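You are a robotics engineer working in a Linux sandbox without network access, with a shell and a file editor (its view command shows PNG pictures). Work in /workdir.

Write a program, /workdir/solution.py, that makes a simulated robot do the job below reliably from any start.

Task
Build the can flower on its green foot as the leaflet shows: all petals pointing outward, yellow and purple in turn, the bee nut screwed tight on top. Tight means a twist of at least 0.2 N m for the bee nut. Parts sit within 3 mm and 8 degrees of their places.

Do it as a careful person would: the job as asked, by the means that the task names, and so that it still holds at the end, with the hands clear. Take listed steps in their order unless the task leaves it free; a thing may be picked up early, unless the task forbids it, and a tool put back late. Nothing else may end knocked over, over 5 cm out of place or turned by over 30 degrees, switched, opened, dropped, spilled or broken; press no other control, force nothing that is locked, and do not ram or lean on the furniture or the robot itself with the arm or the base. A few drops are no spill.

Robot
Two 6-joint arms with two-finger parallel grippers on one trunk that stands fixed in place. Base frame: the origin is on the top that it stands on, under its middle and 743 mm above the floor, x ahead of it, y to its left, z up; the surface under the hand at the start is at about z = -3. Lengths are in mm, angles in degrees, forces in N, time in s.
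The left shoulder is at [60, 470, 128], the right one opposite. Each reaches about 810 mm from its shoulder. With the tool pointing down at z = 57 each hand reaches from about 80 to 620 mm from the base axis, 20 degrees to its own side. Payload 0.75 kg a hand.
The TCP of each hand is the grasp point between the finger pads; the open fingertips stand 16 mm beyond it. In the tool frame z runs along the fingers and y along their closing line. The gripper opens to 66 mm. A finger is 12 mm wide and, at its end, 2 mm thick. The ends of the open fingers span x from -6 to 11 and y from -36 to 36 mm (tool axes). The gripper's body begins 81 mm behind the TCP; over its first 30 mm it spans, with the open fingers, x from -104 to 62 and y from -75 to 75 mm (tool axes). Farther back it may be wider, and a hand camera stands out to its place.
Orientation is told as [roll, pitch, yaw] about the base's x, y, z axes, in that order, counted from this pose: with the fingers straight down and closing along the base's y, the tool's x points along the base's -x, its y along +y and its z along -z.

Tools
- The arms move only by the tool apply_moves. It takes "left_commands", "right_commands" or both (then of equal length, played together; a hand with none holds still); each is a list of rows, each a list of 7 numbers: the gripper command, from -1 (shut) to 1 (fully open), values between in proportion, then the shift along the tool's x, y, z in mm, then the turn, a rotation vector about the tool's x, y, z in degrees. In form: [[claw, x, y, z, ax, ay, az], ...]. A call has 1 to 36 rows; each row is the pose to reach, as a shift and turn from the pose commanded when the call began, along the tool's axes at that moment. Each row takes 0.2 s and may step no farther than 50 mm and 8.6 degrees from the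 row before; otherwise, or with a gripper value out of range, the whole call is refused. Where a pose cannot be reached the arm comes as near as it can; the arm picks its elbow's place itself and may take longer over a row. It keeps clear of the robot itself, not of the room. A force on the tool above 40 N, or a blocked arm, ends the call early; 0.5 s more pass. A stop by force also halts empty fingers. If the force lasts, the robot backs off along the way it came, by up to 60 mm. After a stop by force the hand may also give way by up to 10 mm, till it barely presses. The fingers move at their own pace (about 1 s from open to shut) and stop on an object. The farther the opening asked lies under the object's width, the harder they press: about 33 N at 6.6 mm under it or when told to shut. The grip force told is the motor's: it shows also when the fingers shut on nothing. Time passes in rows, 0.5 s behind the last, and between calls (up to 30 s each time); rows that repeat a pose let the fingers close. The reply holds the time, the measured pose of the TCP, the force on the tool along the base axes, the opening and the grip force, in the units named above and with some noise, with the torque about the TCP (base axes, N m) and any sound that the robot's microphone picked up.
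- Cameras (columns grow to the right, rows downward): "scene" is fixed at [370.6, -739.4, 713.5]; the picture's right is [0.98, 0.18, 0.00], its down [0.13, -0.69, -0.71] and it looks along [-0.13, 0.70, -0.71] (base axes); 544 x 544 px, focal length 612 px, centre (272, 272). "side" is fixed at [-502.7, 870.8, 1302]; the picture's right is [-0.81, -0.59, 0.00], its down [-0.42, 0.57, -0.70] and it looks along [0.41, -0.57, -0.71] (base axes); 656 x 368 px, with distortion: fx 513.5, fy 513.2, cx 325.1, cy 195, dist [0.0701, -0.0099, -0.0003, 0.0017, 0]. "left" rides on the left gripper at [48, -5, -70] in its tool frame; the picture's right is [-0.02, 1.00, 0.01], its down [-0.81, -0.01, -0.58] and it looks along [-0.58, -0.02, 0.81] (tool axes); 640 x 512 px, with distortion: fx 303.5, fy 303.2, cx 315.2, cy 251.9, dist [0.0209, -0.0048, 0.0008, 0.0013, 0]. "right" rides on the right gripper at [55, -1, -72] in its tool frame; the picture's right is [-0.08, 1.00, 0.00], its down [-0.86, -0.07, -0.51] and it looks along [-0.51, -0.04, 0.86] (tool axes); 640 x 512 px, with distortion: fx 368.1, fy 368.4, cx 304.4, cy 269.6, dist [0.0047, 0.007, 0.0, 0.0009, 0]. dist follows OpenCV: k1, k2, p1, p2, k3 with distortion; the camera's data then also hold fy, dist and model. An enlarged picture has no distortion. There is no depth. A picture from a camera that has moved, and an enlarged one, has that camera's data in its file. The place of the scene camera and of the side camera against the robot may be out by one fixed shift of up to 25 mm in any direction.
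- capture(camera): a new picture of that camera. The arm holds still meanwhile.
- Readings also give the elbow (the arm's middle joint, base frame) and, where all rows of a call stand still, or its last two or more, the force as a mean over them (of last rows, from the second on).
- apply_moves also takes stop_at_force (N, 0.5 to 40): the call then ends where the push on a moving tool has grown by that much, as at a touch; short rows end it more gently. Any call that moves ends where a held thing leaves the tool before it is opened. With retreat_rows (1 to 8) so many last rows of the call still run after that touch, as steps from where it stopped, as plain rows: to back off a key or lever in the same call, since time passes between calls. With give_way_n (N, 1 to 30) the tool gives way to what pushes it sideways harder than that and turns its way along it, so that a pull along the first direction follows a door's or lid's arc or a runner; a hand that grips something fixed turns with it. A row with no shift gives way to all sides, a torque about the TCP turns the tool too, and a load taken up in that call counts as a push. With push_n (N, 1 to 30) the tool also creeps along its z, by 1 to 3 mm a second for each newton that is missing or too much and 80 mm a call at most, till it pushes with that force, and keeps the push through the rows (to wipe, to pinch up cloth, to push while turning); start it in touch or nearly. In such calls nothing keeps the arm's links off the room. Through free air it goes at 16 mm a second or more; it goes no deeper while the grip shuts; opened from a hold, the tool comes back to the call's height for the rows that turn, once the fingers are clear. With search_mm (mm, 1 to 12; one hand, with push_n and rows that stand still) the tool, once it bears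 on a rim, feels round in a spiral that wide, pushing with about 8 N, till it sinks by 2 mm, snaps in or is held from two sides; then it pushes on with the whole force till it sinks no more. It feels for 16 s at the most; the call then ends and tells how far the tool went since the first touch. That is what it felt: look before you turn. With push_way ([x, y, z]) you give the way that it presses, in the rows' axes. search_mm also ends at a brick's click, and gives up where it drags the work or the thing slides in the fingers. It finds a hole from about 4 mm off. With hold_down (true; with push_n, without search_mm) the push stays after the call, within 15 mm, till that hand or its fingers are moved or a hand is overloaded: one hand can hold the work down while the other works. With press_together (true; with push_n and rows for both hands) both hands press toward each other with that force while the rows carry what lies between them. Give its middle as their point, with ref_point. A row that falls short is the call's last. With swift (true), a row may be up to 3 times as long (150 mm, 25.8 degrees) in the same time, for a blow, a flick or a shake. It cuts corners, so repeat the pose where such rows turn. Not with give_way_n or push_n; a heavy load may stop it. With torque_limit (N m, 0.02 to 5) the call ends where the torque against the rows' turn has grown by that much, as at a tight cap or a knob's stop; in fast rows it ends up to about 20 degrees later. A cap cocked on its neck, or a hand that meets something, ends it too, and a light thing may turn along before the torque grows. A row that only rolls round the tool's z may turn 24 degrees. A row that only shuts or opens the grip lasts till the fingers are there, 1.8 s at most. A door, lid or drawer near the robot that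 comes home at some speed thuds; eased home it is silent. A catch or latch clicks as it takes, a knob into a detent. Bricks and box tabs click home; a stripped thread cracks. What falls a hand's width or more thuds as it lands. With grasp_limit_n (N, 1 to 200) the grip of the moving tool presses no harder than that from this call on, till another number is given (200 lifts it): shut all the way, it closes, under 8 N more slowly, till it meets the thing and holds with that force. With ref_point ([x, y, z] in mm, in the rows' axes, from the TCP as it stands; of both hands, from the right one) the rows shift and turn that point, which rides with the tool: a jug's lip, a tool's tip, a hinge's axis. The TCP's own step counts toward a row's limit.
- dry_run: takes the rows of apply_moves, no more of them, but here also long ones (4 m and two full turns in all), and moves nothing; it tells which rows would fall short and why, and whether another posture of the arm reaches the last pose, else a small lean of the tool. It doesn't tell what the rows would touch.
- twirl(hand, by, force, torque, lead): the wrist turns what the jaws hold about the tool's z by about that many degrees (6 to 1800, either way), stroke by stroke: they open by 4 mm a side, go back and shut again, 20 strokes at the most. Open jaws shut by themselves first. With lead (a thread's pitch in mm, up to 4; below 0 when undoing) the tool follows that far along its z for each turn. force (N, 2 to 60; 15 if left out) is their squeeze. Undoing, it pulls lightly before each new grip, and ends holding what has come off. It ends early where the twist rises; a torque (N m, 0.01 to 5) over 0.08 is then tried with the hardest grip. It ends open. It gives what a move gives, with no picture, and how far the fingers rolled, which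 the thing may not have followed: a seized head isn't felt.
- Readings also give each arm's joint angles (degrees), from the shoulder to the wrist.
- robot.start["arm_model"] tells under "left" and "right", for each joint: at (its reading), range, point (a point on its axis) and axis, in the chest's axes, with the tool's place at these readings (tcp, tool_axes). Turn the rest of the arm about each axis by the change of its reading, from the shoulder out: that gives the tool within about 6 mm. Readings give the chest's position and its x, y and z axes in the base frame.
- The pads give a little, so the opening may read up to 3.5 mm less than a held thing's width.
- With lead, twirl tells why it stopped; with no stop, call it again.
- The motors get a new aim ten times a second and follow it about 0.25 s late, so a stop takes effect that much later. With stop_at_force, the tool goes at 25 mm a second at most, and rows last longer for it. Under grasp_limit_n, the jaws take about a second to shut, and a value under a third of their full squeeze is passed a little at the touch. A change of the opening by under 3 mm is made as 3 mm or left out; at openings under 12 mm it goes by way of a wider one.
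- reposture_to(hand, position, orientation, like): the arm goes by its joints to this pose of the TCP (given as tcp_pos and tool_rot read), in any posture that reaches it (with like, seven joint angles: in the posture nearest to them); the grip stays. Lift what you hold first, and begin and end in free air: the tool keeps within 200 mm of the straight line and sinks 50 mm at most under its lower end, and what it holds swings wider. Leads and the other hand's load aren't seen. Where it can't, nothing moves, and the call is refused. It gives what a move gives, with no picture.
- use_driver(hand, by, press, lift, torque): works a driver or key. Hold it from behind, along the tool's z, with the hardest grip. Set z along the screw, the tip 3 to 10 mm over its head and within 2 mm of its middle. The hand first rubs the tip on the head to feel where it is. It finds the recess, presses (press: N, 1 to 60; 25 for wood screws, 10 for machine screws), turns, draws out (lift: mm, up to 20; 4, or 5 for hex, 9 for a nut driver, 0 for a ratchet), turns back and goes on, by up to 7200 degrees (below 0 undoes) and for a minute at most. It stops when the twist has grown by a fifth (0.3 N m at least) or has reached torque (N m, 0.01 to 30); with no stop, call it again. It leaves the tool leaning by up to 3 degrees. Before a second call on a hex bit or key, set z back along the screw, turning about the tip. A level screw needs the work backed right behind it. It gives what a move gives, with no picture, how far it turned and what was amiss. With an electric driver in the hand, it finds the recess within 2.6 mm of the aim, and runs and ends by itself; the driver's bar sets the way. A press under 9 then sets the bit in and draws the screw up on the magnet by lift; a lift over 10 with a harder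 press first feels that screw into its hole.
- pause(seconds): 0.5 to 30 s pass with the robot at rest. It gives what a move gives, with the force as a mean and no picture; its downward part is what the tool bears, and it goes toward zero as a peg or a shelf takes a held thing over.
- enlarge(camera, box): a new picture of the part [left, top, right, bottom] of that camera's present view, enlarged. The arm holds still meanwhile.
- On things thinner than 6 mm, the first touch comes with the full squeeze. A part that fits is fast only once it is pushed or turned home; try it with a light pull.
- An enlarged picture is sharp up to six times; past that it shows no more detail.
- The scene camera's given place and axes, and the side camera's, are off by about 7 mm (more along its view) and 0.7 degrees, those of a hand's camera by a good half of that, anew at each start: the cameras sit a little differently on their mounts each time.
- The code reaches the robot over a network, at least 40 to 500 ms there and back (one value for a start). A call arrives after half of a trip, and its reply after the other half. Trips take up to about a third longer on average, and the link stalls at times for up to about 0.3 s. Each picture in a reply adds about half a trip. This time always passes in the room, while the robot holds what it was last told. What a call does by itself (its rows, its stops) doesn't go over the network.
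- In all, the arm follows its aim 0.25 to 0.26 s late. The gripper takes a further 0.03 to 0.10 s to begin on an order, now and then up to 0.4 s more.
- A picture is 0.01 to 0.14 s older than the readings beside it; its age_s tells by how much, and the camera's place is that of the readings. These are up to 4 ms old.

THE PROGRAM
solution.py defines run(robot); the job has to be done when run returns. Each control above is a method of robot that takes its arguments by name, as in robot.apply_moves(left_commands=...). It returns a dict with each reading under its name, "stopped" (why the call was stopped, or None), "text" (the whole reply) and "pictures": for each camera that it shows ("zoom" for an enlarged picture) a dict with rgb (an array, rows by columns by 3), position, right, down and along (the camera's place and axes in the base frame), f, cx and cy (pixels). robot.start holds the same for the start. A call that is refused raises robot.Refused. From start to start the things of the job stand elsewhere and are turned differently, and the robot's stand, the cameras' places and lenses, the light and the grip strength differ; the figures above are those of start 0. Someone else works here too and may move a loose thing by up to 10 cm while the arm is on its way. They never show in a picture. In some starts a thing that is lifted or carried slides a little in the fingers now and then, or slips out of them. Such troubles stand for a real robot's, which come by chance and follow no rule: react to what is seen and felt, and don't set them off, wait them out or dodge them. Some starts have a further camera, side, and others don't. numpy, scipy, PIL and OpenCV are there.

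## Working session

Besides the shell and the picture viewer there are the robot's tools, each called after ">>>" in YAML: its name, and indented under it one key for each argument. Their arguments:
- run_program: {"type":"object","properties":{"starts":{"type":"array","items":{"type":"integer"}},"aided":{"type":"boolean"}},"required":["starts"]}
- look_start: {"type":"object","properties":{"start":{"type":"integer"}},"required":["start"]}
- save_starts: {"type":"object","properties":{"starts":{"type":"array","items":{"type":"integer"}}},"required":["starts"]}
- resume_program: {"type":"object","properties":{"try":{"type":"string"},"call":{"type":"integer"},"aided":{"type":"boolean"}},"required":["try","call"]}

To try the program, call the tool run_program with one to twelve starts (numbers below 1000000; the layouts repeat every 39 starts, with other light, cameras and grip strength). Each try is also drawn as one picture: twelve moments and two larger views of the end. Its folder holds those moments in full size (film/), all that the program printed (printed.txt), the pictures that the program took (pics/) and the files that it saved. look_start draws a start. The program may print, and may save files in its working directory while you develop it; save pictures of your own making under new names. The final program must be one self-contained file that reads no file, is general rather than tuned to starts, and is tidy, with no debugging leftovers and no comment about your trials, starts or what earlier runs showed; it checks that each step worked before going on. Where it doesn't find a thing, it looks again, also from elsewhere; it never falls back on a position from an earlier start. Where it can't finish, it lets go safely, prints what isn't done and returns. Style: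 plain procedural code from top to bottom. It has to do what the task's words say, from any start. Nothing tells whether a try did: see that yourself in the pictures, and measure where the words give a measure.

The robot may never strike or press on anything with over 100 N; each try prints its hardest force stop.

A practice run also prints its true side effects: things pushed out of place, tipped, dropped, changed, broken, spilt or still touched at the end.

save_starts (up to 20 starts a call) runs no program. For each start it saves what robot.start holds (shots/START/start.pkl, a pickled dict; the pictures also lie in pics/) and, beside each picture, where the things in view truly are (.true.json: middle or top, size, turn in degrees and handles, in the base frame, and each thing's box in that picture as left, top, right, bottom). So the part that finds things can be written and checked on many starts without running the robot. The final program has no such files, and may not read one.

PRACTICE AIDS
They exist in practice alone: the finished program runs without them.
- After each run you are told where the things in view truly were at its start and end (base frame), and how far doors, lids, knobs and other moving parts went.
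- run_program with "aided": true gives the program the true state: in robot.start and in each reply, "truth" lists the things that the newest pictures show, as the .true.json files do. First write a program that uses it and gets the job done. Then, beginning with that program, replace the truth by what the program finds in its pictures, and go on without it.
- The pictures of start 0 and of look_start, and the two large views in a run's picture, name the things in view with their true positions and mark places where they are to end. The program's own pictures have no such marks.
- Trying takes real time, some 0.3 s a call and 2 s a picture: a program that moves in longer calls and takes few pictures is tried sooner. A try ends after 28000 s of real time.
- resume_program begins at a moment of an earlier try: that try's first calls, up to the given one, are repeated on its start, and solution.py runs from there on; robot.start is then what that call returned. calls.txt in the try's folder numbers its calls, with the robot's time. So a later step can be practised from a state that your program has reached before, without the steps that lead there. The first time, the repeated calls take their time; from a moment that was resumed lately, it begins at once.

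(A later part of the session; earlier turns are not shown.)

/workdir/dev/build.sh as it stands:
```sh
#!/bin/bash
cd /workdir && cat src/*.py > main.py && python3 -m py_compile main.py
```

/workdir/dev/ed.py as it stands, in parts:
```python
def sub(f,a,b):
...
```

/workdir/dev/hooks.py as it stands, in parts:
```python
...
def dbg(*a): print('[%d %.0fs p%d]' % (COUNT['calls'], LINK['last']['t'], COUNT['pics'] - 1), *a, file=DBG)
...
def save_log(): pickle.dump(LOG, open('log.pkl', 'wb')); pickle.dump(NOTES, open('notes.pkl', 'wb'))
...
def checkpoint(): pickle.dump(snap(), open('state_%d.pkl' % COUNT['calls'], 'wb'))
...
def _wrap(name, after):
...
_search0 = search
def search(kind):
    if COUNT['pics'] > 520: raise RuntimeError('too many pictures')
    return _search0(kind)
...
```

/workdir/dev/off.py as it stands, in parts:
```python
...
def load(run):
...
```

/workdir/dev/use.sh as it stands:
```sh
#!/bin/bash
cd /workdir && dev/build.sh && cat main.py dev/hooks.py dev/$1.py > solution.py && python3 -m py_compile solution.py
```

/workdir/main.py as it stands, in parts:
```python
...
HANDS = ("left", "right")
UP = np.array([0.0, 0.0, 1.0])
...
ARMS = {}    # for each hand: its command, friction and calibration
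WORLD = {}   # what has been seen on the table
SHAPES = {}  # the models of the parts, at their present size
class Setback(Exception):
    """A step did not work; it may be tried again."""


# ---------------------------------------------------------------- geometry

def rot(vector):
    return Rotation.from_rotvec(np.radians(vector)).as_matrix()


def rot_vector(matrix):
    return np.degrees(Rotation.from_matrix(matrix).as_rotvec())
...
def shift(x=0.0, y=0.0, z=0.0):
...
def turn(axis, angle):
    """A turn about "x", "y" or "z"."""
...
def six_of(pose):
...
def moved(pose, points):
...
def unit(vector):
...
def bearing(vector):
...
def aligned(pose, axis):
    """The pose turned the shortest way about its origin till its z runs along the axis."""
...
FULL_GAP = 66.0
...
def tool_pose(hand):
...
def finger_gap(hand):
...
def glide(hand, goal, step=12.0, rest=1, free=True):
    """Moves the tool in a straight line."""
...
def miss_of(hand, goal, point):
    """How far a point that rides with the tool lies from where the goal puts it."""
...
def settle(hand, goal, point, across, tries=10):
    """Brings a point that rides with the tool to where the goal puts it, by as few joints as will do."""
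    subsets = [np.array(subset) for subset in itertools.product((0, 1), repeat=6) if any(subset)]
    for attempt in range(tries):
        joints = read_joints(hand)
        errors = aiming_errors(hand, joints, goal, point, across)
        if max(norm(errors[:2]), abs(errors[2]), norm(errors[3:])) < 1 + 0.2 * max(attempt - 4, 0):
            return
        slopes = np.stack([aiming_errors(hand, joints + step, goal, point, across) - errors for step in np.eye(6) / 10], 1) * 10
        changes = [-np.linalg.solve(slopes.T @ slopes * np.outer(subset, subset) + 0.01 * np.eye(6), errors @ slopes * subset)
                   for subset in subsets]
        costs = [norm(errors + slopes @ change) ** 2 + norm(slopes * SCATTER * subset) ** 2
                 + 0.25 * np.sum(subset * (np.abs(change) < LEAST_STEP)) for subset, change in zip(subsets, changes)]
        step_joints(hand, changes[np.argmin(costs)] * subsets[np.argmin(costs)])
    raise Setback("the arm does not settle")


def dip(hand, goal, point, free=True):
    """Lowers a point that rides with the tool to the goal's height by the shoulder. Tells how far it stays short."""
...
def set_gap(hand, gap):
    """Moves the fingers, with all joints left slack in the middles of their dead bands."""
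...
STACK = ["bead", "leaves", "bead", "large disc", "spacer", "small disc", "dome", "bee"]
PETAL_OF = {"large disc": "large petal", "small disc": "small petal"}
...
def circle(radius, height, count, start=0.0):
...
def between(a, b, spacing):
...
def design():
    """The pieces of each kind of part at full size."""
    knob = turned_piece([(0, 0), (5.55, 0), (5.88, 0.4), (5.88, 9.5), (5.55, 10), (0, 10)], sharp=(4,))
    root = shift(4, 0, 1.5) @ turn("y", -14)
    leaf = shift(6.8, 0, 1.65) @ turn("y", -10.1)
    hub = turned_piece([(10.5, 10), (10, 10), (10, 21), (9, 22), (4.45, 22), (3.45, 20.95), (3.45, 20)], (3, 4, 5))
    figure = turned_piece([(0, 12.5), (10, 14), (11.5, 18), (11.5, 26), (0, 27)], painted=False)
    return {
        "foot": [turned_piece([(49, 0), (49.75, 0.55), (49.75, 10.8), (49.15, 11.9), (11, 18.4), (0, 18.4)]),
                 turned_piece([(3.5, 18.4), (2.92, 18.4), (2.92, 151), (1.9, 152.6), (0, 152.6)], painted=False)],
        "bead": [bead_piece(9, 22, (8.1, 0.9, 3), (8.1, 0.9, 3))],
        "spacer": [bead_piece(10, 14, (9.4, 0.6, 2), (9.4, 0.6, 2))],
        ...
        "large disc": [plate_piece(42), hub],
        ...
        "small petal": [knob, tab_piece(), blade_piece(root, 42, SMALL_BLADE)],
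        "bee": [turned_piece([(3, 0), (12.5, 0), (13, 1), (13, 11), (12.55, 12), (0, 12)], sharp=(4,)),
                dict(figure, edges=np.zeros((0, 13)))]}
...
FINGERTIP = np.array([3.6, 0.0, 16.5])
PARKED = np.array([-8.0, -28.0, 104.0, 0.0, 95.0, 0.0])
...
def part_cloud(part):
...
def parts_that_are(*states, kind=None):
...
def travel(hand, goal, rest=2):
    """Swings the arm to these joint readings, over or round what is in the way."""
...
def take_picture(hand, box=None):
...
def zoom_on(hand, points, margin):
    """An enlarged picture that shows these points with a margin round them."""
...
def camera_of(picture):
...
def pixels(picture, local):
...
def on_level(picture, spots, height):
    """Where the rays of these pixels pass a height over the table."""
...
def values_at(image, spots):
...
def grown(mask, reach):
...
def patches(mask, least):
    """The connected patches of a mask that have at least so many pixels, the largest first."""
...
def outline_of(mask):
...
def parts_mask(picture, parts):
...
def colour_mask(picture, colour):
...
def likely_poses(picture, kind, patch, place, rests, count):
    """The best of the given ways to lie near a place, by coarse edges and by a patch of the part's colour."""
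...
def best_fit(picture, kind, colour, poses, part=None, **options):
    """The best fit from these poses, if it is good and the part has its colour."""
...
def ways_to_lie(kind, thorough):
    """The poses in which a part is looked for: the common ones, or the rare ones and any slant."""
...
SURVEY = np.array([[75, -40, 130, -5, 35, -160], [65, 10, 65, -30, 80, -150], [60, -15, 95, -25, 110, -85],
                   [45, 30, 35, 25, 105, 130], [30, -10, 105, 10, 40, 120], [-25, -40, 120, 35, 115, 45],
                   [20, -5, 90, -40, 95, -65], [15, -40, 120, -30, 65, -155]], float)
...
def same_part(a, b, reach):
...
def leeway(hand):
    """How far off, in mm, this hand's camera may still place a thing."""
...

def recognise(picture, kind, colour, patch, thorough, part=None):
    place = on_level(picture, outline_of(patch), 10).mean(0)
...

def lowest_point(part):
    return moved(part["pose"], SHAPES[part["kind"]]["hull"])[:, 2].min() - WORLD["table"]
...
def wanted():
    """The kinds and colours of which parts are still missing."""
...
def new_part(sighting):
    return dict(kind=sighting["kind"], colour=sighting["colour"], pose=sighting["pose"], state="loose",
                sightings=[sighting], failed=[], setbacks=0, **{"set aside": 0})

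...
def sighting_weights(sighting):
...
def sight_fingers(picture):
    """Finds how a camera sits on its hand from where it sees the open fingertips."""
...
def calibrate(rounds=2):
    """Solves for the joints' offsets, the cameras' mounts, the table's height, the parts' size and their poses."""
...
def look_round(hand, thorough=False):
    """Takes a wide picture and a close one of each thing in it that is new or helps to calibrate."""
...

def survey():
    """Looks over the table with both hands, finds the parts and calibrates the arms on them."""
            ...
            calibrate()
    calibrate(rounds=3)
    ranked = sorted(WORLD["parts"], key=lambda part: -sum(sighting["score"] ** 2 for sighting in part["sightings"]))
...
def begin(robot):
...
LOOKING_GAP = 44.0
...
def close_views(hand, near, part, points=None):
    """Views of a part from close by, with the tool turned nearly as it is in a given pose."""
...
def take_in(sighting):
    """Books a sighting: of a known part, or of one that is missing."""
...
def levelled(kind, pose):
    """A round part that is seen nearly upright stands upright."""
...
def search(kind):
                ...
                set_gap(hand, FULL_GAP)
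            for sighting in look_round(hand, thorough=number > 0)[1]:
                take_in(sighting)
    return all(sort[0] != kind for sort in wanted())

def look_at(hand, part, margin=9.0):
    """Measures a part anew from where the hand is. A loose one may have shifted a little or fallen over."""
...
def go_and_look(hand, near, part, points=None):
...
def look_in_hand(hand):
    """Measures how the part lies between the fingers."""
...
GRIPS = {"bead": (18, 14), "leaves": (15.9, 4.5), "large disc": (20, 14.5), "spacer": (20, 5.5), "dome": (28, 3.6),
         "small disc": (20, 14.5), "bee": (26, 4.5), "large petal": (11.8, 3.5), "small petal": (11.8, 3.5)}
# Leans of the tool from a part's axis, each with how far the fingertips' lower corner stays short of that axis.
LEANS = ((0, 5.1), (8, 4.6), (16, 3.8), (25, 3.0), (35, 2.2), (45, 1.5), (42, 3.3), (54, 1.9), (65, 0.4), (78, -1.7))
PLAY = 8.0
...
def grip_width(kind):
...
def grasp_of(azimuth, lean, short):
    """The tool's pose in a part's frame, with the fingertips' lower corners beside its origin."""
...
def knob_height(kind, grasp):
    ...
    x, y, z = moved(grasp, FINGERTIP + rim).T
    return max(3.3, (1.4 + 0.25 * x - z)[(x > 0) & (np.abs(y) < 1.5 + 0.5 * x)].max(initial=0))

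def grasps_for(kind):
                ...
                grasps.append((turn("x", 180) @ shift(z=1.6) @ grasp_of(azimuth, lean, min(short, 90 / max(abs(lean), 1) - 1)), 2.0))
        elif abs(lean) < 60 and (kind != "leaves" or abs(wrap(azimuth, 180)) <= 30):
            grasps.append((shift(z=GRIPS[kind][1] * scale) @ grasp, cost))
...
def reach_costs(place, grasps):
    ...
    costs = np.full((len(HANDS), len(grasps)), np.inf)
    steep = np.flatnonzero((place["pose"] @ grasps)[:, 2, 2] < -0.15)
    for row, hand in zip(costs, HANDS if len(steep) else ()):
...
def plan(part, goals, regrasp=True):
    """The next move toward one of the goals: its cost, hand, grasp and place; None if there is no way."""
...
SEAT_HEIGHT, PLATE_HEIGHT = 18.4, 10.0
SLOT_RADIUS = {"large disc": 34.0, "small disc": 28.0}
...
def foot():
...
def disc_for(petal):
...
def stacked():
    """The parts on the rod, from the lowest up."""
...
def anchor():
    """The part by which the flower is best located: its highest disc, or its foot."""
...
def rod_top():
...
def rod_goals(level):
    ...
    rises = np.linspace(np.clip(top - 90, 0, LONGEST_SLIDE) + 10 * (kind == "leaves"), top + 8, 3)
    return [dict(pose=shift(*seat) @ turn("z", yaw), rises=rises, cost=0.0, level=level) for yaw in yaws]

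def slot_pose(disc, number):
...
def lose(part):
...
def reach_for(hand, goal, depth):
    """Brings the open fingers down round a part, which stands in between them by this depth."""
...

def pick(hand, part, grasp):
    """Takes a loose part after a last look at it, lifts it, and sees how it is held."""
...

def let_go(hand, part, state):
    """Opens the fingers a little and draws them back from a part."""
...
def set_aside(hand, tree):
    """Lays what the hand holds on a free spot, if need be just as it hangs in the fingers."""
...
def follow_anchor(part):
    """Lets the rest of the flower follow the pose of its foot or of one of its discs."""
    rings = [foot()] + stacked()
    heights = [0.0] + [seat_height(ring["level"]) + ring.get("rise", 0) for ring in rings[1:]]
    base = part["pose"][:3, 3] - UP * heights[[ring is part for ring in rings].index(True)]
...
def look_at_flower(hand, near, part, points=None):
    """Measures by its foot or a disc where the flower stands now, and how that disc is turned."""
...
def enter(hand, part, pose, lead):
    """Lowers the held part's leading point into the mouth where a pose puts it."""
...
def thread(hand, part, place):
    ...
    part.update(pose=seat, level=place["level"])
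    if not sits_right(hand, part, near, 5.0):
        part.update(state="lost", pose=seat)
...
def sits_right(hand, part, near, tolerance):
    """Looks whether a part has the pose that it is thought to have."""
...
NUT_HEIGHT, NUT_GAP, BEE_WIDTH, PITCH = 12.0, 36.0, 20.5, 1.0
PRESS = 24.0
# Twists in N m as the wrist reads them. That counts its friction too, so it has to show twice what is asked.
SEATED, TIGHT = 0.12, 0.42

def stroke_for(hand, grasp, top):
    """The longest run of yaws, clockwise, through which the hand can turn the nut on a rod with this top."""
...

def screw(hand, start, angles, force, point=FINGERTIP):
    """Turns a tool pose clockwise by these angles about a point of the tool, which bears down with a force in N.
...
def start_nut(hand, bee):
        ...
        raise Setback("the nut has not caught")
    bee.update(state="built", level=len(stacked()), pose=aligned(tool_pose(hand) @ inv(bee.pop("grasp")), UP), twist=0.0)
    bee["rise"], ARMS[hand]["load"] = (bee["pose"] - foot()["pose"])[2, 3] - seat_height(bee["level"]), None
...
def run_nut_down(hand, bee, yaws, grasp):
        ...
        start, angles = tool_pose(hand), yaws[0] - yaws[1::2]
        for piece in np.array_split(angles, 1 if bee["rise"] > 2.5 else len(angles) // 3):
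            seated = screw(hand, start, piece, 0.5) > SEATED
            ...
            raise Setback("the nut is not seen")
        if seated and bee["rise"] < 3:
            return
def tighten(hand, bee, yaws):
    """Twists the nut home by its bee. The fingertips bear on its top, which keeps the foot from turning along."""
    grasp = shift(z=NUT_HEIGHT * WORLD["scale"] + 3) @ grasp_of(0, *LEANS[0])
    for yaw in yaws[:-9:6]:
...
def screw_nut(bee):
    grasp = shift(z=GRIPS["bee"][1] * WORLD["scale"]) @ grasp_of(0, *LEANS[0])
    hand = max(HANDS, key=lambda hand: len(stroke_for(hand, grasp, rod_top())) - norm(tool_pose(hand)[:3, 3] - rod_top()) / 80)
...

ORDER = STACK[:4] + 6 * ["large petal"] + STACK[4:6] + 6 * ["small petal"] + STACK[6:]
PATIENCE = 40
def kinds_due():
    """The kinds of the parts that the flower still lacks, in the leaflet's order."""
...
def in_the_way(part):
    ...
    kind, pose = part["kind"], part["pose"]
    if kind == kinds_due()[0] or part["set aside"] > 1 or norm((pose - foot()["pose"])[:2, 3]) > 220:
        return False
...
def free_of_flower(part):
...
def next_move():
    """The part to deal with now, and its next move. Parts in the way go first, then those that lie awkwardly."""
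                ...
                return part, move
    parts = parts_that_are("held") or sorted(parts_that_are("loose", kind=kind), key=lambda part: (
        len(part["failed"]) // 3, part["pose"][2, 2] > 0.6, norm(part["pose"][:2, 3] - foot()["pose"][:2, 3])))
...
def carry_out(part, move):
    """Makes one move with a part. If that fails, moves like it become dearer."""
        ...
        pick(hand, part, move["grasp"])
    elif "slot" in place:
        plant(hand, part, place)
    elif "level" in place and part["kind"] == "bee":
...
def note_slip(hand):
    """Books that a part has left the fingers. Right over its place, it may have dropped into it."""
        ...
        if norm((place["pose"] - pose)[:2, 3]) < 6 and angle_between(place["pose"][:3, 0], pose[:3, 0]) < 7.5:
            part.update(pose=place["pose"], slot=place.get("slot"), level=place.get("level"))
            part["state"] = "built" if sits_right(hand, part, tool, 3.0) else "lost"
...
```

```bash
cd /workdir && cat src/40_pictures.py src/55_map.py
```

```text
# ---------------------------------------------------------------- pictures

HUES = {"purple": (255, 315, 0.2), "teal": (148, 192, 0.25), "green": (85, 148, 0.25), "yellow": (46, 75, 0.3),
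        "brass": (33, 52, 0.45), "wood": (26, 46, 0.25), "orange": (8, 31, 0.55)}


def take_picture(hand, box=None):
    taken = call("enlarge", camera=hand, box=box or [0, 0, *ARMS[hand]["lens"]["size"].tolist()])["pictures"]["zoom"]
    return dict(lens_of(taken), hand=hand, joints=read_joints(hand), gap=finger_gap(hand),
                rgb=cv2.GaussianBlur(np.asarray(taken["rgb"], np.float32), (0, 0), 0.8))


def zoom_on(hand, points, margin):
    """An enlarged picture that shows these points with a margin round them."""
    lens, local = ARMS[hand]["lens"], moved(inv(tool_pose(hand) @ ARMS[hand]["mount"]), points)
    size, spots = lens["size"], pixels(lens, local)
    pad = margin * lens["focal"] / max(local[:, 2].mean(), 50)
    low, high = np.clip(spots.min(0) - pad, 0, size), np.clip(spots.max(0) + pad, 0, size)
    half = size / 2 * np.clip(((high - low) / size).max(), 1 / 6, 1)
    middle = np.clip((low + high) / 2, half, size - half)
    return take_picture(hand, np.round(np.r_[middle - half, middle + half]).astype(int).tolist())


def camera_of(picture):
    return pose_at(picture["hand"], picture["joints"]) @ ARMS[picture["hand"]]["mount"]


def pixels(picture, local):
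    return local[..., :2] / np.maximum(local[..., 2:], 5.0) * picture["focal"] + picture["centre"]


def inside(picture, spots, border=3):
    return ((spots >= border) & (spots < picture["size"] - 1 - border)).all(-1)


def on_level(picture, spots, height):
    """Where the rays of these pixels pass a height over the table."""
    camera = camera_of(picture)
    slopes = (np.atleast_2d(spots) - picture["centre"]) / picture["focal"]
    rays = np.c_[slopes, np.ones(len(slopes))] @ camera[:3, :3].T
    return camera[:3, 3] + rays * (WORLD["table"] + height - camera[2, 3]) / np.minimum(rays[:, 2:], -0.05)


def values_at(image, spots):
    columns, rows = np.clip(np.round(spots), 0, np.array(image.shape[1::-1]) - 1).astype(int).T
    return image[rows, columns]


def grown(mask, reach):
    brush = cv2.getStructuringElement(cv2.MORPH_ELLIPSE, (2 * int(reach) + 1,) * 2)
    return cv2.dilate(mask.astype(np.uint8), brush) > 0


def patches(mask, least):
    """The connected patches of a mask that have at least so many pixels, the largest first."""
    _, labels, stats, _ = cv2.connectedComponentsWithStats(mask.astype(np.uint8), connectivity=4)
    return [labels == i for i in 1 + np.argsort(-stats[1:, 4]) if stats[i, 4] >= least]


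def outline_of(mask):
    return cv2.convexHull(cv2.findNonZero(mask.astype(np.uint8)))[:, 0].astype(float)


def finger_solids(gap):
    """The corners of convex solids that cover the fingers, in the tool frame."""
    solids = []
    for side, backs in itertools.product((-1, 1), ((-0.4, 45), (45, 56, 68, 88))):
        corners = []
        for back in backs:
            half, setback, thickness = finger_section(back)
            half += 0.5 if back < 50 else 5
            corners += [[FINGERTIP[0] + x, side * (gap / 2 + setback + y), FINGERTIP[2] - back]
                        for x in (-half, half) for y in (-0.4, thickness + 0.5)]
        solids.append(np.array(corners))
    return solids


def covered(picture, solids):
    """The pixels that these convex solids cover."""
    mask, back = np.zeros(picture["rgb"].shape[:2], np.uint8), inv(camera_of(picture))
    for corners in solids:
        cv2.fillConvexPoly(mask, cv2.convexHull(np.round(pixels(picture, moved(back, corners))).astype(np.int32)), 1)
    return mask > 0


def finger_mask(picture):
    tool = pose_at(picture["hand"], picture["joints"])
    return covered(picture, [moved(tool, corners) for corners in finger_solids(picture["gap"])])


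def parts_mask(picture, parts):
    return covered(picture, [moved(part["pose"], corners) for part in parts for corners in SHAPES[part["kind"]]["corners"]])


def steepness(picture):
    """The change of colour from pixel to pixel, as a share of the brightness."""
    smooth = np.log(cv2.GaussianBlur(picture["rgb"], (0, 0), 0.8) + 25)
    return np.hypot(cv2.Sobel(smooth, -1, 1, 0), cv2.Sobel(smooth, -1, 0, 1)).max(2) / 8


def learn_cast(picture):
    """Takes a camera's colour cast from the grey table."""
    rgb = picture["rgb"]
    plain = rgb[(steepness(picture) < 0.015) & (rgb.min(2) > 70) & (rgb.max(2) < 245) & (rgb.min(2) > 0.65 * rgb.max(2))]
    if len(plain) > 1000:
        ARMS[picture["hand"]]["casts"].append(np.median(plain / plain.mean(1, keepdims=True), axis=0))


def tones(picture):
    """Hue, saturation and brightness, with the colour cast taken out."""
    if "tones" not in picture:
        cast = np.median(ARMS[picture["hand"]]["casts"] or [np.ones(3)], axis=0)
        picture["tones"] = cv2.split(cv2.cvtColor(np.float32(picture["rgb"] / cast / 255), cv2.COLOR_RGB2HSV))
    return picture["tones"]


def colour_mask(picture, colour):
    hue, saturation, brightness = tones(picture)
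    if colour == "white":
        return (saturation < 0.25) & (brightness > 0.25)
    low, high, least = HUES[colour]
    return (hue >= low) & (hue < high) & (saturation > least) & (saturation * brightness > 0.06)


def table_mask(picture):
    """The pixels of a wide picture that show bare table: large, smooth, grey patches."""
    _, saturation, brightness = tones(picture)
    plain = (saturation < 0.16) & (brightness > 0.17) & ~grown(steepness(picture) > 0.025, 1)
    plain &= ~grown(finger_mask(picture), 6)
    return np.any([np.zeros_like(plain)] + patches(plain, (0.27 * picture["focal"]) ** 2), axis=0)


def spots_in(picture):
    """The outlines, on the table, of what may be parts in a wide picture."""
    table, fingers = table_mask(picture), grown(finger_mask(picture), 8)
    warm = colour_mask(picture, "wood") | colour_mask(picture, "orange") | colour_mask(picture, "brass")
    masks = [colour_mask(picture, colour) for colour in ("purple", "teal", "green", "yellow")]
    masks = [~grown(~grown(mask, 2), 2) for mask in masks + [warm]]
    if WORLD["surveyed"]:
        known = grown(parts_mask(picture, parts_that_are("loose", "built")), 4)
        table, masks = table | grown(known, 4), [mask & ~known for mask in masks]
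    pale = grown(~grown(table | fingers | (tones(picture)[1] > 0.3), 6), 6)
    spots = []
    for mask in [~table, pale] + masks:
        for patch in patches(mask, 25):
            away, outline = cv2.distanceTransform(np.uint8(~patch), cv2.DIST_L2, 3), outline_of(patch)
            bare = max(table[(away > 4) & (away < reach)].sum() / (away < reach)[away > 4].sum() for reach in (10, 28))
            if bare > 0.22 and not fingers[patch].any() and inside(picture, outline).all():
                points = on_level(picture, outline, 8)
                if 3.5 < spread(points) < 80:
                    spots.append(points)
    return sorted(spots, key=spread, reverse=True)


def spread(points):
    return norm(points - points.mean(0), axis=1).max()


# ---------------------------------------------------------------- a map of what else stands on the table

CELL = 5.0
GRID = np.stack(np.meshgrid(np.arange(-30, 760, CELL), np.arange(-640, 820, CELL), indexing="ij"), -1)
LEVELS = (0, 7, 13, 20, 28, 38, 50, 65)
RACK_HEIGHT, CLUTTER_HEIGHT, BOARD_HEIGHT, BOARD_SLOPE = 13, 80.0, 285.0, 1.9


def rack_mask(picture):
    """The pixels of the low wooden racks."""
    mask = np.zeros(picture["rgb"].shape[:2], np.uint8)
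    for patch in patches(colour_mask(picture, "wood"), 400):
        outline = outline_of(patch)
        width, length = sorted(cv2.minAreaRect(np.float32(on_level(picture, outline, RACK_HEIGHT)[:, :2]))[1])
        if width < 45 and length > 2.2 * width + 10:
            cv2.fillConvexPoly(mask, outline.astype(np.int32), 1)
    return grown(mask, 6)


def on_grid(picture, mask, level):
    """Which cells of the map, at this height, a mask of the picture covers."""
    points = np.dstack([GRID, np.full(GRID.shape[:2], WORLD["table"] + level)])
    spots = pixels(picture, moved(inv(camera_of(picture)), points))
    cells = inside(picture, spots)
    cells[cells] = values_at(mask, spots[cells])
    return cells


def map_table(pictures):
    """Maps how high things may stand: no higher than where a wide picture looks through to the table."""
    heights = np.full(GRID.shape[:2], CLUTTER_HEIGHT)
    views, hidden = np.zeros((2, *heights.shape))
    for picture in pictures:
        bare, racks = grown(table_mask(picture), 2), rack_mask(picture)
        parts, fingers = grown(parts_mask(picture, WORLD["parts"]), 9), grown(finger_mask(picture), 8)
        views += on_grid(picture, ~parts & ~fingers, 0)
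        hidden += on_grid(picture, ~parts & ~fingers & ~bare, 0)
        for level in LEVELS:
            clear = on_grid(picture, (bare | parts | racks & (level >= RACK_HEIGHT)) & ~fingers, level)
            heights[clear & (heights > level)] = level
    solid = grown(~grown(hidden <= 0.7 * views, 1), 1)
    heights[solid] = np.maximum(heights[solid], RACK_HEIGHT)
    off_plate = np.min([norm(GRID, axis=2) - 50] + [np.abs(GRID - ARMS[hand]["shoulder"][:2]).max(2) - 105
                                                    for hand in HANDS], axis=0)
    heights[(off_plate < 0) | (off_plate < 28) & (heights > RACK_HEIGHT)] = RACK_HEIGHT
    boards = grown(~grown(~grown(hidden > 0.45 * views, 2), 9), 7) & (GRID[..., 0] > 430)
    for board in patches(boards, 1):
        if GRID[board][:, 0].max() > 660:
            front = cv2.erode(np.where(board, GRID[..., 0], 1e3).min(0, keepdims=True), np.ones((1, 11)))
            heights[board] = np.minimum(BOARD_SLOPE * (GRID[..., 0] - front) + 20, BOARD_HEIGHT)[board]
    WORLD.update(heights=heights, fixed=np.vstack([robot_cloud(), height_cloud(heights)]))


def height_cloud(heights):
    """Points on the tops and the walls of what is mapped."""
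    rims = cv2.erode(heights, np.ones((3, 3)))
    clouds = [np.c_[GRID[heights > 0], heights[heights > 0]]]
    for level in np.arange(5, BOARD_HEIGHT, 7):
        walls = (rims < level) & (level < heights)
        clouds.append(np.c_[GRID[walls], np.full(walls.sum(), level)])
    return np.vstack(clouds) + UP * WORLD["table"]
```

```bash
cd /workdir && cp -r src old/src_v2 && python3 - <<'E'
import sys,re; sys.path.insert(0,'dev')
from ed import sub
def cut(f,a,b,new):
    s=open('src/'+f).read(); i=s.index(a); j=s.index(b,i) if b else len(s); open('src/'+f,'w').write(s[:i]+new+s[j:])
sub('20_shapes.py','(12.5, 0), (13, 1), (13, 11), (12.55, 12)','(12.3, 0), (12.85, 1), (12.85, 10.9), (12.55, 12)')
sub('60_survey.py','''failed=[], setbacks=0, **{"set aside": 0})''','''failed=[], setbacks=0, removals=0, rise=0.0, twist=0.0, checked=0)''')
cut('60_survey.py','def recognise(','def lowest_point','''def recognise(picture, kind, colour, patch, thorough, part=None, level=0.0):
    """The sighting of a part that makes this patch and lies at this height over the table, if there is one."""
    place = on_level(picture, outline_of(patch), level + 10).mean(0)
    rests = shift(z=level) @ ways_to_lie(kind, thorough)
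    poses = likely_poses(picture, kind, patch, place, rests, 8 if thorough else 4)
    doubt, least = leeway(picture["hand"]), 0.4 if WORLD["surveyed"] else 0.55
    sighting = best_fit(picture, kind, colour, poses, part, slack=(doubt * 0.7, 10.0))
    return sighting if sighting and sighting["shown"] > least and abs(lowest_point(sighting) - level - 5) < doubt else None


''')
sub('65_looking.py','''def search(kind):''','''def stray_patches(picture, colour, least):
    """The patches of a colour that no known part accounts for."""
    known = parts_mask(picture, [part for part in parts_that_are("loose", "built") if part["colour"] == colour])
    return patches(~grown(~grown(colour_mask(picture, colour), 2), 2) & ~grown(known, picture["focal"] / 80), least)


def look_on_flower(hand, wide, kind, colour):
    """The best sighting, if any, of a part that has fallen onto the flower or under it."""
    ledges = [0.0] + [part["pose"][2, 3] - WORLD["table"] + 6 for part in parts_that_are("built")
                      if part["kind"] in ("foot", "leaves", *PETAL_OF)]
    sightings = []
    for outline in map(outline_of, stray_patches(wide, colour, 60)[:3]):
        levels = [level for level in ledges if norm((on_level(wide, outline, level).mean(0) - rod_top())[:2]) < 125]
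        if levels:
            close = zoom_on(hand, on_level(wide, outline, levels[0]), 30)
            for patch, level, thorough in itertools.product(stray_patches(close, colour, 150)[:1], levels, (False, True)):
                sightings.append(recognise(close, kind, colour, patch, thorough, level=level))
    return sorted(filter(None, sightings), key=lambda sighting: sighting["score"])[-1:]


def search(kind):''')
sub('65_looking.py','''            for sighting in look_round(hand, thorough=number > 0)[1]:
                take_in(sighting)
''','''            wide, sightings = look_round(hand, thorough=number > 0)
            for sighting in sightings:
                take_in(sighting)
            for sort in wanted() if parts_that_are("built") else ():
                for sighting in look_on_flower(hand, wide, *sort) if sort[0] == kind else ():
                    take_in(sighting)
''')
sub('70_planning.py','[:, 2, 2] < -0.15)','[:, 2, 2] < (-0.995 if place.get("upright") else -0.15))')
sub('70_planning.py','''cost=0.0, level=level) for yaw in yaws]''','''cost=0.0, level=level, upright=kind == "bee")
            for yaw in yaws]''')
sub('70_planning.py','''"large petal": (11.8, 3.5), "small petal": (11.8, 3.5)}''','''"large petal": (11.8, 3.5), "small petal": (11.8, 3.5),
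         "foot": (5.8, 62)}''')
sub('70_planning.py','''        elif abs(lean) < 60 and (kind''','''        elif (40 if kind == "foot" else 0) <= abs(lean) < 60 and (kind''')
sub('70_planning.py','(1.4 + 0.25 * x - z)[(x > 0) & (np.abs(y) < 1.5 + 0.5 * x)]','(1.8 + 0.25 * x - z)[(x > 0) & (np.abs(y) < 2.5 + 0.5 * x)]')
sub('80_handling.py','ring.get("rise", 0)','ring["rise"]')
cut('80_handling.py','def pick(','def let_go','''def take_hold(hand, part, grasp):
    ARMS[hand]["gap"] = grip_width(part["kind"]) + PLAY
    reach_for(hand, part["pose"] @ grasp, 22 if part["kind"] == "bee" else 9)
    part["grasp"] = inv(part["pose"]) @ tool_pose(hand)
    part["grasp"] = part["grasp"] @ shift(y=moved(inv(part["grasp"]), UP * moved(grasp, FINGERTIP))[1])
    set_gap(hand, 0)


def pick(hand, part, grasp):
    """Takes a loose part after a last look at it, lifts it, and sees how it is held."""
    kind, planned = part["kind"], dict(part)
    ARMS[hand]["gap"] = max(LOOKING_GAP, grip_width(kind) + 2 * PLAY)
    if not go_and_look(hand, part["pose"] @ grasp, part):
        lose(part)
    if not same_part(part, planned, 8):
        raise Setback(f"the {kind} has shifted")
    take_hold(hand, part, grasp)
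    part["state"], ARMS[hand]["load"] = "held", part
    part.pop("seat", None)
    glide(hand, shift(z=20) @ tool_pose(hand), step=6)
    if finger_gap(hand) < 3 or not look_in_hand(hand):
        raise Setback(f"the {kind} is not held well")


''')
cut('80_handling.py','''    if not sits_right(hand, part, near, 5.0):''',None,'''    confirm(hand, part, near)


def plant(hand, petal, place):
    """Pushes a petal's tab into a slot of its disc."""
    disc = disc_for(petal)
    rim = moved(disc["pose"], circle(SLOT_RADIUS[disc["kind"]] + 6, PLATE_HEIGHT + 1, 18))
    look_at_flower(hand, place["pose"] @ petal["grasp"], disc, np.vstack([rim, moved(place["pose"], circle(6, 1, 10))]))
    seat = aligned(slot_pose(disc, place["slot"]), UP + disc["pose"][:3, 2])
    tab = SHAPES[petal["kind"]]["hull"][:, 2].min()
    enter(hand, petal, shift(z=-tab) @ seat, UP * tab)
    glide(hand, shift(z=-0.7) @ seat @ petal["grasp"], step=3, free=False)
    look_in_hand(hand)
    goal, point = seat @ petal["grasp"], moved(inv(petal["grasp"]), UP * tab)
    miss = miss_of(hand, goal, point)
    if norm(miss[:2]) > 6 or miss[2] > 6:
        glide(hand, shift(z=18) @ tool_pose(hand), step=5)
        raise Setback(f"the {petal['kind']} has missed its slot")
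    if miss[2] > 1:
        dip(hand, shift(z=-1.5) @ goal, point, free=False)
    near = let_go(hand, petal, "built")
    petal.update(pose=seat, slot=place["slot"])
    confirm(hand, petal, near)


def confirm(hand, part, near):
    """Looks whether a part sits in its place on the flower. If not, it is booked as loose or as lost."""
    seat, ARMS[hand]["gap"] = part["pose"], LOOKING_GAP
    allowed = [4, 2, 7] if "petal" in part["kind"] else [8, 80, 15]
    for joints in close_views(hand, near, part):
        travel(hand, joints)
        if look_at(hand, part):
            error = six_of(inv(seat) @ part["pose"])
            if np.less([norm(error[:2]), abs(error[2]), norm(error[3:5])], allowed).all():
                part["checked"] = len(parts_that_are("built"))
                return
    part.update(state="lost" if part["pose"] is seat else "loose", seat=seat)
    look_at_flower(hand, over_flower(hand), anchor())
    raise Setback(f"the {part['kind']} is not seen in its place")


def nearer_hand():
    return min(HANDS, key=lambda hand: norm(rod_top() - ARMS[hand]["shoulder"]))


def over_flower(hand):
    """A tool pose from which the camera looks down on the flower."""
    return shift(*rod_top()) @ turn("z", bearing(rod_top() - ARMS[hand]["shoulder"])) @ turn("y", 160) @ turn("z", 150)


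def colour_match(picture, petals, swing):
    """How much of these petals' blades, swung round the rod, the picture shows in their colours."""
    swung = inv(camera_of(picture)) @ shift(*rod_top()) @ turn("z", swing) @ shift(*-rod_top())
    return sum(values_at(picture[petal["colour"]], pixels(picture, moved(swung, part_cloud(petal)))).mean() for petal in petals)


def inspect(petals):
    """Looks whether these petals, all of one disc, still sit in their slots."""
    hand, disc = nearer_hand(), disc_for(petals[0])
    ARMS[hand]["gap"] = FULL_GAP
    look_at_flower(hand, over_flower(hand), anchor(), np.vstack([part_cloud(petal)[::20] for petal in petals]))
    wide = take_picture(hand)
    wide.update({petal["colour"]: colour_mask(wide, petal["colour"]) for petal in petals})
    disc["pose"] = disc["pose"] @ turn("z", max(range(-60, 60), key=lambda swing: colour_match(wide, petals, swing) - abs(swing) / 90))
    follow_anchor(disc)
    for petal in petals:
        confirm(hand, petal, over_flower(hand))


''')
sub('85_nut.py','PRESS = 24.0','PRESS = 22.0')
sub('85_nut.py',', twist=0.0)',')')
sub('85_nut.py','1 if bee["rise"] > 2.5 else','1 if bee["rise"] > 3 else')
sub('85_nut.py','seated and bee["rise"] < 3:','seated and bee["rise"] < 3.5:')
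sub('85_nut.py','''def stroke_for(''','''def upright_grasp(height):
    return shift(z=height * WORLD["scale"]) @ grasp_of(0, *LEANS[0])


def stroke_for(''')
sub('85_nut.py','''shift(z=NUT_HEIGHT * WORLD["scale"] + 3) @ grasp_of(0, *LEANS[0])''','upright_grasp(NUT_HEIGHT + 3)')
sub('85_nut.py','''    grasp = shift(z=GRIPS["bee"][1] * WORLD["scale"]) @ grasp_of(0, *LEANS[0])''','''    """Screws the nut, which has caught, down and tight."""
    grasp = upright_grasp(GRIPS["bee"][1])''')
sub('85_nut.py','''def screw(hand''','''def nut_can_be_turned(top):
    return any(len(stroke_for(hand, upright_grasp(30), top)) > 18 for hand in HANDS)


def foot_move():
    """A short, free slide of the foot to where the nut can be turned, if there is one."""
    others = cKDTree(np.vstack([WORLD["fixed"], *map(part_cloud, parts_that_are("loose"))])[:, :2], balanced_tree=False)
    pose, toward = foot()["pose"], bearing(ARMS[nearer_hand()]["shoulder"] - rod_top())
    least = min(others.query(pose[:2, 3])[0] - 2, 62)
    for distance, aside in itertools.product(range(20, 141, 15), (0, -25, 25, -50, 50)):
        way = circle(distance, 0, 1, toward + aside)[0]
        if others.query(between(pose[:3, 3], pose[:3, 3] + way, 5)[:, :2])[0].min() > least \\
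                and nut_can_be_turned(rod_top() + way - 10 * unit(way)):
            return plan(dict(foot()), [dict(pose=shift(*way) @ pose, rises=(0.0,), cost=0.0)], regrasp=False)
    return None


def slide_foot(hand, grasp, place):
    """Draws the foot, which is too heavy to lift, over the table by its rod."""
    ARMS[hand]["gap"] = LOOKING_GAP
    look_at_flower(hand, foot()["pose"] @ grasp, foot())
    take_hold(hand, foot(), grasp)
    try:
        glide(hand, shift(*(place["pose"] - foot()["pose"])[:2, 3]) @ tool_pose(hand), step=3, free=False)
    finally:
        let_go(hand, foot(), "built")
    foot()["pose"] = levelled("foot", foot()["pose"])
    look_at_flower(hand, foot()["pose"] @ grasp, foot())


def screw(hand''')
sub('90_job.py','part["set aside"] > 1','part["removals"] > 1')
sub('90_job.py','''    parts = parts_that_are("held") or sorted(''','''    if not parts_that_are("held") and len(stacked()) < 3 and not nut_can_be_turned(rod_top()):
        move = foot_move()
        if move:
            return foot(), move
    parts = parts_that_are("held") or sorted(''')
sub('90_job.py','''    elif "slot" in place:
''','''    elif part["kind"] == "foot":
        slide_foot(hand, move["grasp"], place)
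    elif "slot" in place:
''')
cut('90_job.py','''            part.update(pose=place["pose"], slot''',None,'''            part.update(state="built", pose=place["pose"], slot=place.get("slot"), level=place.get("level"))
            return confirm(hand, part, tool)
    raise Setback(f"the {part['kind']} has slipped out of the fingers")


def give_up_search(kind):
    """A part that was let go in its place, and is found nowhere else, is taken to be hidden there."""
    for part in parts_that_are("lost", kind=kind):
        if "seat" in part:
            print(f"A {kind} could not be checked.")
            part.update(state="built", pose=part.pop("seat"), checked=len(ORDER) + 1)
            return
    raise Setback(f"no {kind} is found")


def unchecked_petals():
    """The petals of the highest disc that have not been seen in place since the last part was added."""
    count = len(parts_that_are("built"))
    return [petal for petal in parts_that_are("built", kind=PETAL_OF.get(anchor()["kind"], "none")) if petal["checked"] < count]


def take_step():
    """Does the next thing that is to be done."""
    kind = (kinds_due() + [None])[0]
    for hand in HANDS:
        part = ARMS[hand]["load"]
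        if part and finger_gap(hand) < max(3.0, grip_width(part["kind"]) - 7):
            return note_slip(hand)
        if part and (part["kind"] != kind or part["setbacks"] > 3):
            part["removals"] += 1
            return set_aside(hand, free_of_flower(part))
    if not kind and stacked()[-1]["twist"] < TIGHT:
        return screw_nut(stacked()[-1])
    if kind in ("spacer", "small disc", "dome", None) and unchecked_petals():
        return inspect(unchecked_petals())
    if not parts_that_are("held") and not search(kind) and not parts_that_are("loose", kind=kind):
        return give_up_search(kind)
    if kind == "foot":
        part = parts_that_are("loose", kind=kind)[0]
        return part.update(state="built", pose=levelled(kind, part["pose"]))
    return carry_out(*next_move())


def work_left():
    """What is still to be done, in words."""
    if kinds_due():
        return [f"a {kind} is not in its place" for kind in kinds_due()] + ["the nut is not tight"]
    return ["the nut is not tight"] * (stacked()[-1]["twist"] < TIGHT) or ["the last check"] * bool(unchecked_petals())


def build_flower():
    least, idle = len(work_left()), 0
    while work_left() and idle < PATIENCE:
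        attempt(take_step)
        least, idle = min(least, len(work_left())), idle + 1 if len(work_left()) >= least else 0


def clear_hands():
    """Lays down what is still held, and parks the hands."""
    for hand in HANDS:
        if ARMS[hand]["load"]:
            attempt(set_aside, hand, free_of_flower(ARMS[hand]["load"]))
    for hand in HANDS:
        attempt(travel, hand, PARKED)


def run(robot):
    begin(robot)
    survey()
    build_flower()
    clear_hands()
    if work_left():
        print(f"Not done: {', '.join(work_left())}.")
    else:
        print(f"The flower is built; the wrist read {stacked()[-1]['twist']} N m at the nut.")
''')
sub('90_job.py','ORDER = STACK[:4]','ORDER = ["foot"] + STACK[:4]')
sub('00_head.py','''    """A step did not work; it may be tried again."""
''','''    """A step did not work; it may be tried again."""


def attempt(step, *arguments):
    """Takes a step, and tells of a setback in it. Pictures that make no sense count as one."""
    try:
        step(*arguments)
    except (Setback, ValueError, IndexError, cv2.error) as setback:
        print(f"Setback: {setback}.")
''')
cut('60_survey.py','def survey():','    calibrate(rounds=3)','''def survey_from(hand, joints, views):
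    travel(hand, joints)
    wide, sightings = look_round(hand)
    views.append(wide)
    sight_fingers(wide)
    WORLD["sightings"] += [dict(sighting, weights=sighting_weights(sighting)) for sighting in sightings]
    if sightings:
        calibrate()


def survey():
    """Looks over the table with both hands, finds the parts and calibrates the arms on them."""
    views = []
    for hand, joints in itertools.product(HANDS, SURVEY):
        attempt(survey_from, hand, joints, views)
''')
s=open('src/10_arm.py').read().replace('for attempt in range(tries)','for number in range(tries)').replace('max(attempt - 4, 0)','max(number - 4, 0)'); open('src/10_arm.py','w').write(s)
E
cat >> dev/hooks.py <<'E'
import traceback
def attempt(step, *a):
    try: step(*a)
    except Setback as e:
        if step is not take_step: dbg('SETBACK', step.__name__, e)
    except (ValueError, IndexError, cv2.error): dbg('ERROR', traceback.format_exc())
for _n in ('inspect', 'confirm', 'screw_nut', 'give_up_search', 'look_on_flower'):
    def _w(*a, _n=_n, **k):
        c = COUNT['calls']
        if _n in ('inspect', 'screw_nut'): checkpoint(); dbg(_n.upper())
        r = yield
        if r: dbg(_n.upper(), r if not isinstance(r, list) else [(s['score'], s['pose'][:3, 3]) for s in r])
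    _wrap(_n, _w)
_run = run
def finish():
    checkpoint(); save_log(); dbg('END', kinds_due()[:1], len(kinds_due()), [p['twist'] for p in WORLD['parts'] if p['kind'] == 'bee']); print(COUNT, round(time.time() - T0), round(time.process_time()))
_take_step = take_step
def take_step():
    if time.time() - T0 > 4500: raise RuntimeError('too long')
    return _take_step()
_print = print
def print(*a): _print(*[x[:90] if isinstance(x, str) else x for x in a])
E
cat > dev/full.py <<'E'
PATIENCE=16
_bf0=build_flower
def build_flower():
    dbg(WORLD['calibration'],wanted(),[ARMS[h]['finger_score'] for h in HANDS],round(time.time()-T0),round(time.process_time())); _bf0()
def run(robot):
    try: _run(robot)
    except RuntimeError as e: print(e)
    finally: finish()
E
dev/use.sh full; python3 -m pyflakes main.py 2>&1 | head; python3 - <<'E'
import json,glob,numpy as np
D=[]
for k in range(39):
    for f in glob.glob(f'shots/{k}/pics/*.true.json'):
        T=json.load(open(f)); T=T if isinstance(T,list) else T.get('things',T)
        t=[t for t in T if 'foot' in t['name']]
        if t: m=t[0].get('middle') or t[0].get('top'); D.append((round(min(np.hypot(m[0]-60,m[1]-s*470) for s in (1,-1))),k,m[:2])); break
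print(sorted(D)[::-1][:10])
E
```

```text
python3.13: No module named pyflakesTraceback (most recent call last):
  File "<stdin>", line 7, in <module>
  File "<stdin>", line 7, in <genexpr>
TypeError: 'NoneType' object is not subscriptable
```

```bash
cd /workdir && head -c 500 shots/0/pics/000_scene.true.json
python3 - <<'E'
import json,glob,numpy as np
D=[]
for k in range(39):
    for f in glob.glob(f'shots/{k}/pics/*.true.json'):
        T=json.load(open(f)); T=T if isinstance(T,list) else T.get('things',T)
        t=[t for t in T if 'foot' in t['name']]
        if t: m=[v for a,v in t[0].items() if a.startswith('mid')][0]; D.append((round(min(np.hypot(m[0]-60,m[1]-s*470) for s in (1,-1))),k,m[:2])); break
print(sorted(D)[::-1][:10])
E
```

```text
{"time_s": 0.0, "things": [{"name": "flower foot", "centre": [148.0, 49.0, 71.0], "size": [97.0, 97.0, 149.0], "yaw": 98.0, "tilt": 0, "foot_top_z": [-3.0, 145.0], "box": [192, 170, 248, 259]}, {"name": "long stem bead", "centre": [232.0, 20.0, 8.0], "size": [18.0, 18.0, 21.0], "yaw": -172.0, "tilt": 0, "foot_top_z": [-3.0, 18.0]}, {"name": "pair of leaves", "centre": [407.0, -26.0, 3.0], "size": [117.0, 23.0, 12.0], "yaw": 6.0, "tilt": 0, "foot_top_z": [-3.0, 9.0], "box": [329, 281, 402, 295]},Traceback (most recent call last):
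  File "<stdin>", line 7, in <module>
IndexError: list index out of range
```

```bash
cd /workdir && export OMP_NUM_THREADS=1 && grep -c "^def attempt" dev/hooks.py src/00_head.py && dev/use.sh full && python3 -c "
import runpy; g=runpy.run_path('main.py'); print('ok', len(open('main.py').read().split(chr(10))))" && python3 - <<'E'
import json,glob,numpy as np
D=[]
for k in range(39):
    for f in glob.glob(f'shots/{k}/pics/*.true.json'):
        t=[t for t in json.load(open(f))['things'] if 'foot' in t['name']]
        if t: m=t[0]['centre']; D.append((round(min(np.hypot(m[0]-60,m[1]-s*470) for s in (1,-1))),k,m[:2])); break
print(len(D),sorted(D)[::-1][:10])
E
cat > dev/undef.py <<'E'
import ast,builtins,sys,symtable
src=open('/workdir/main.py').read(); top=symtable.symtable(src,'m','exec'); G={s.get_name() for s in top.get_symbols() if s.is_assigned() or s.is_imported() or s.is_namespace()}; used=set()
def walk(t):
    for s in t.get_symbols():
        if s.is_referenced() and (s.is_global() or t is top):
            used.add(s.get_name())
            if s.get_name() not in G and not hasattr(builtins,s.get_name()): print('undefined',t.get_name(),s.get_name())
        if t is not top and s.is_local() and not s.is_referenced() and s.get_name() not in ('_','.0') and not any(s.get_name() in [x.get_name() for x in c.get_symbols()] for c in t.get_children()): print('unused local',t.get_name(),s.get_name())
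    for c in t.get_children(): walk(c)
walk(top); print('unused',G-used-{'run'}); print('long lines',sum(len(l)>130 for l in src.split('\n')))
E
python3 dev/undef.py
```

```text
dev/hooks.py:1
src/00_head.py:1
ok 2329
39 [(567, 29, [378.0, 0.0]), (547, 9, [349.0, -6.0]), (537, 18, [352.0, 19.0]), (531, 27, [335.0, -16.0]), (530, 15, [363.0, -35.0]), (527, 30, [308.0, -5.0]), (525, 36, [311.0, -9.0]), (523, 13, [328.0, -21.0]), (522, 6, [304.0, 9.0]), (522, 5, [301.0, -7.0])]
unused local jacobian back
unused local send back
unused local settle slopes
unused local swing_path hand
unused local swing_path start
unused local swing_path end
unused local robot_cloud under
unused local parts_that_are kind
unused local parts_that_are states
unused local obstacles left_out
unused local travel back
unused local patches least
unused local patches labels
unused local finger_solids gap
unused local finger_solids side
unused local finger_solids setback
unused local finger_solids thickness
unused local finger_mask tool
unused local part_screens place
unused local part_screens part
unused local screens_in tool
unused local turned_rests period
unused local turned_rests step
unused local leeway hand
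unused local refind rest
unused local parts_in most
unused local wanted have
unused local look_round eye
unused local survey sort
unused local close_views near
unused local overviews away
unused local overviews side
unused local search change
unused local look_in_hand tip
unused local knob_height kind
unused local tool_ways tools
unused local reach_costs hand
unused local rod_goals rises
unused local slot_goals colour
unused local flower_to_come pose
unused local stroke_for grasp
unused local stroke_for top
unused local stroke_for rise
unused local screw axis
unused local unchecked_petals count
unused {'least_squares'}
long lines 3
```

```bash
cd /workdir && sed -i '/from scipy.optimize import least_squares/d' src/00_head.py && sed -i "/unused local/d" dev/undef.py && dev/use.sh full && python3 dev/undef.py && tail -8 solution.py
```

```text
unused set()
long lines 3
PATIENCE=16
_bf0=build_flower
def build_flower():
    dbg(WORLD['calibration'],wanted(),[ARMS[h]['finger_score'] for h in HANDS],round(time.time()-T0),round(time.process_time())); _bf0()
def run(robot):
    try: _run(robot)
    except RuntimeError as e: print(e)
    finally: finish()
```

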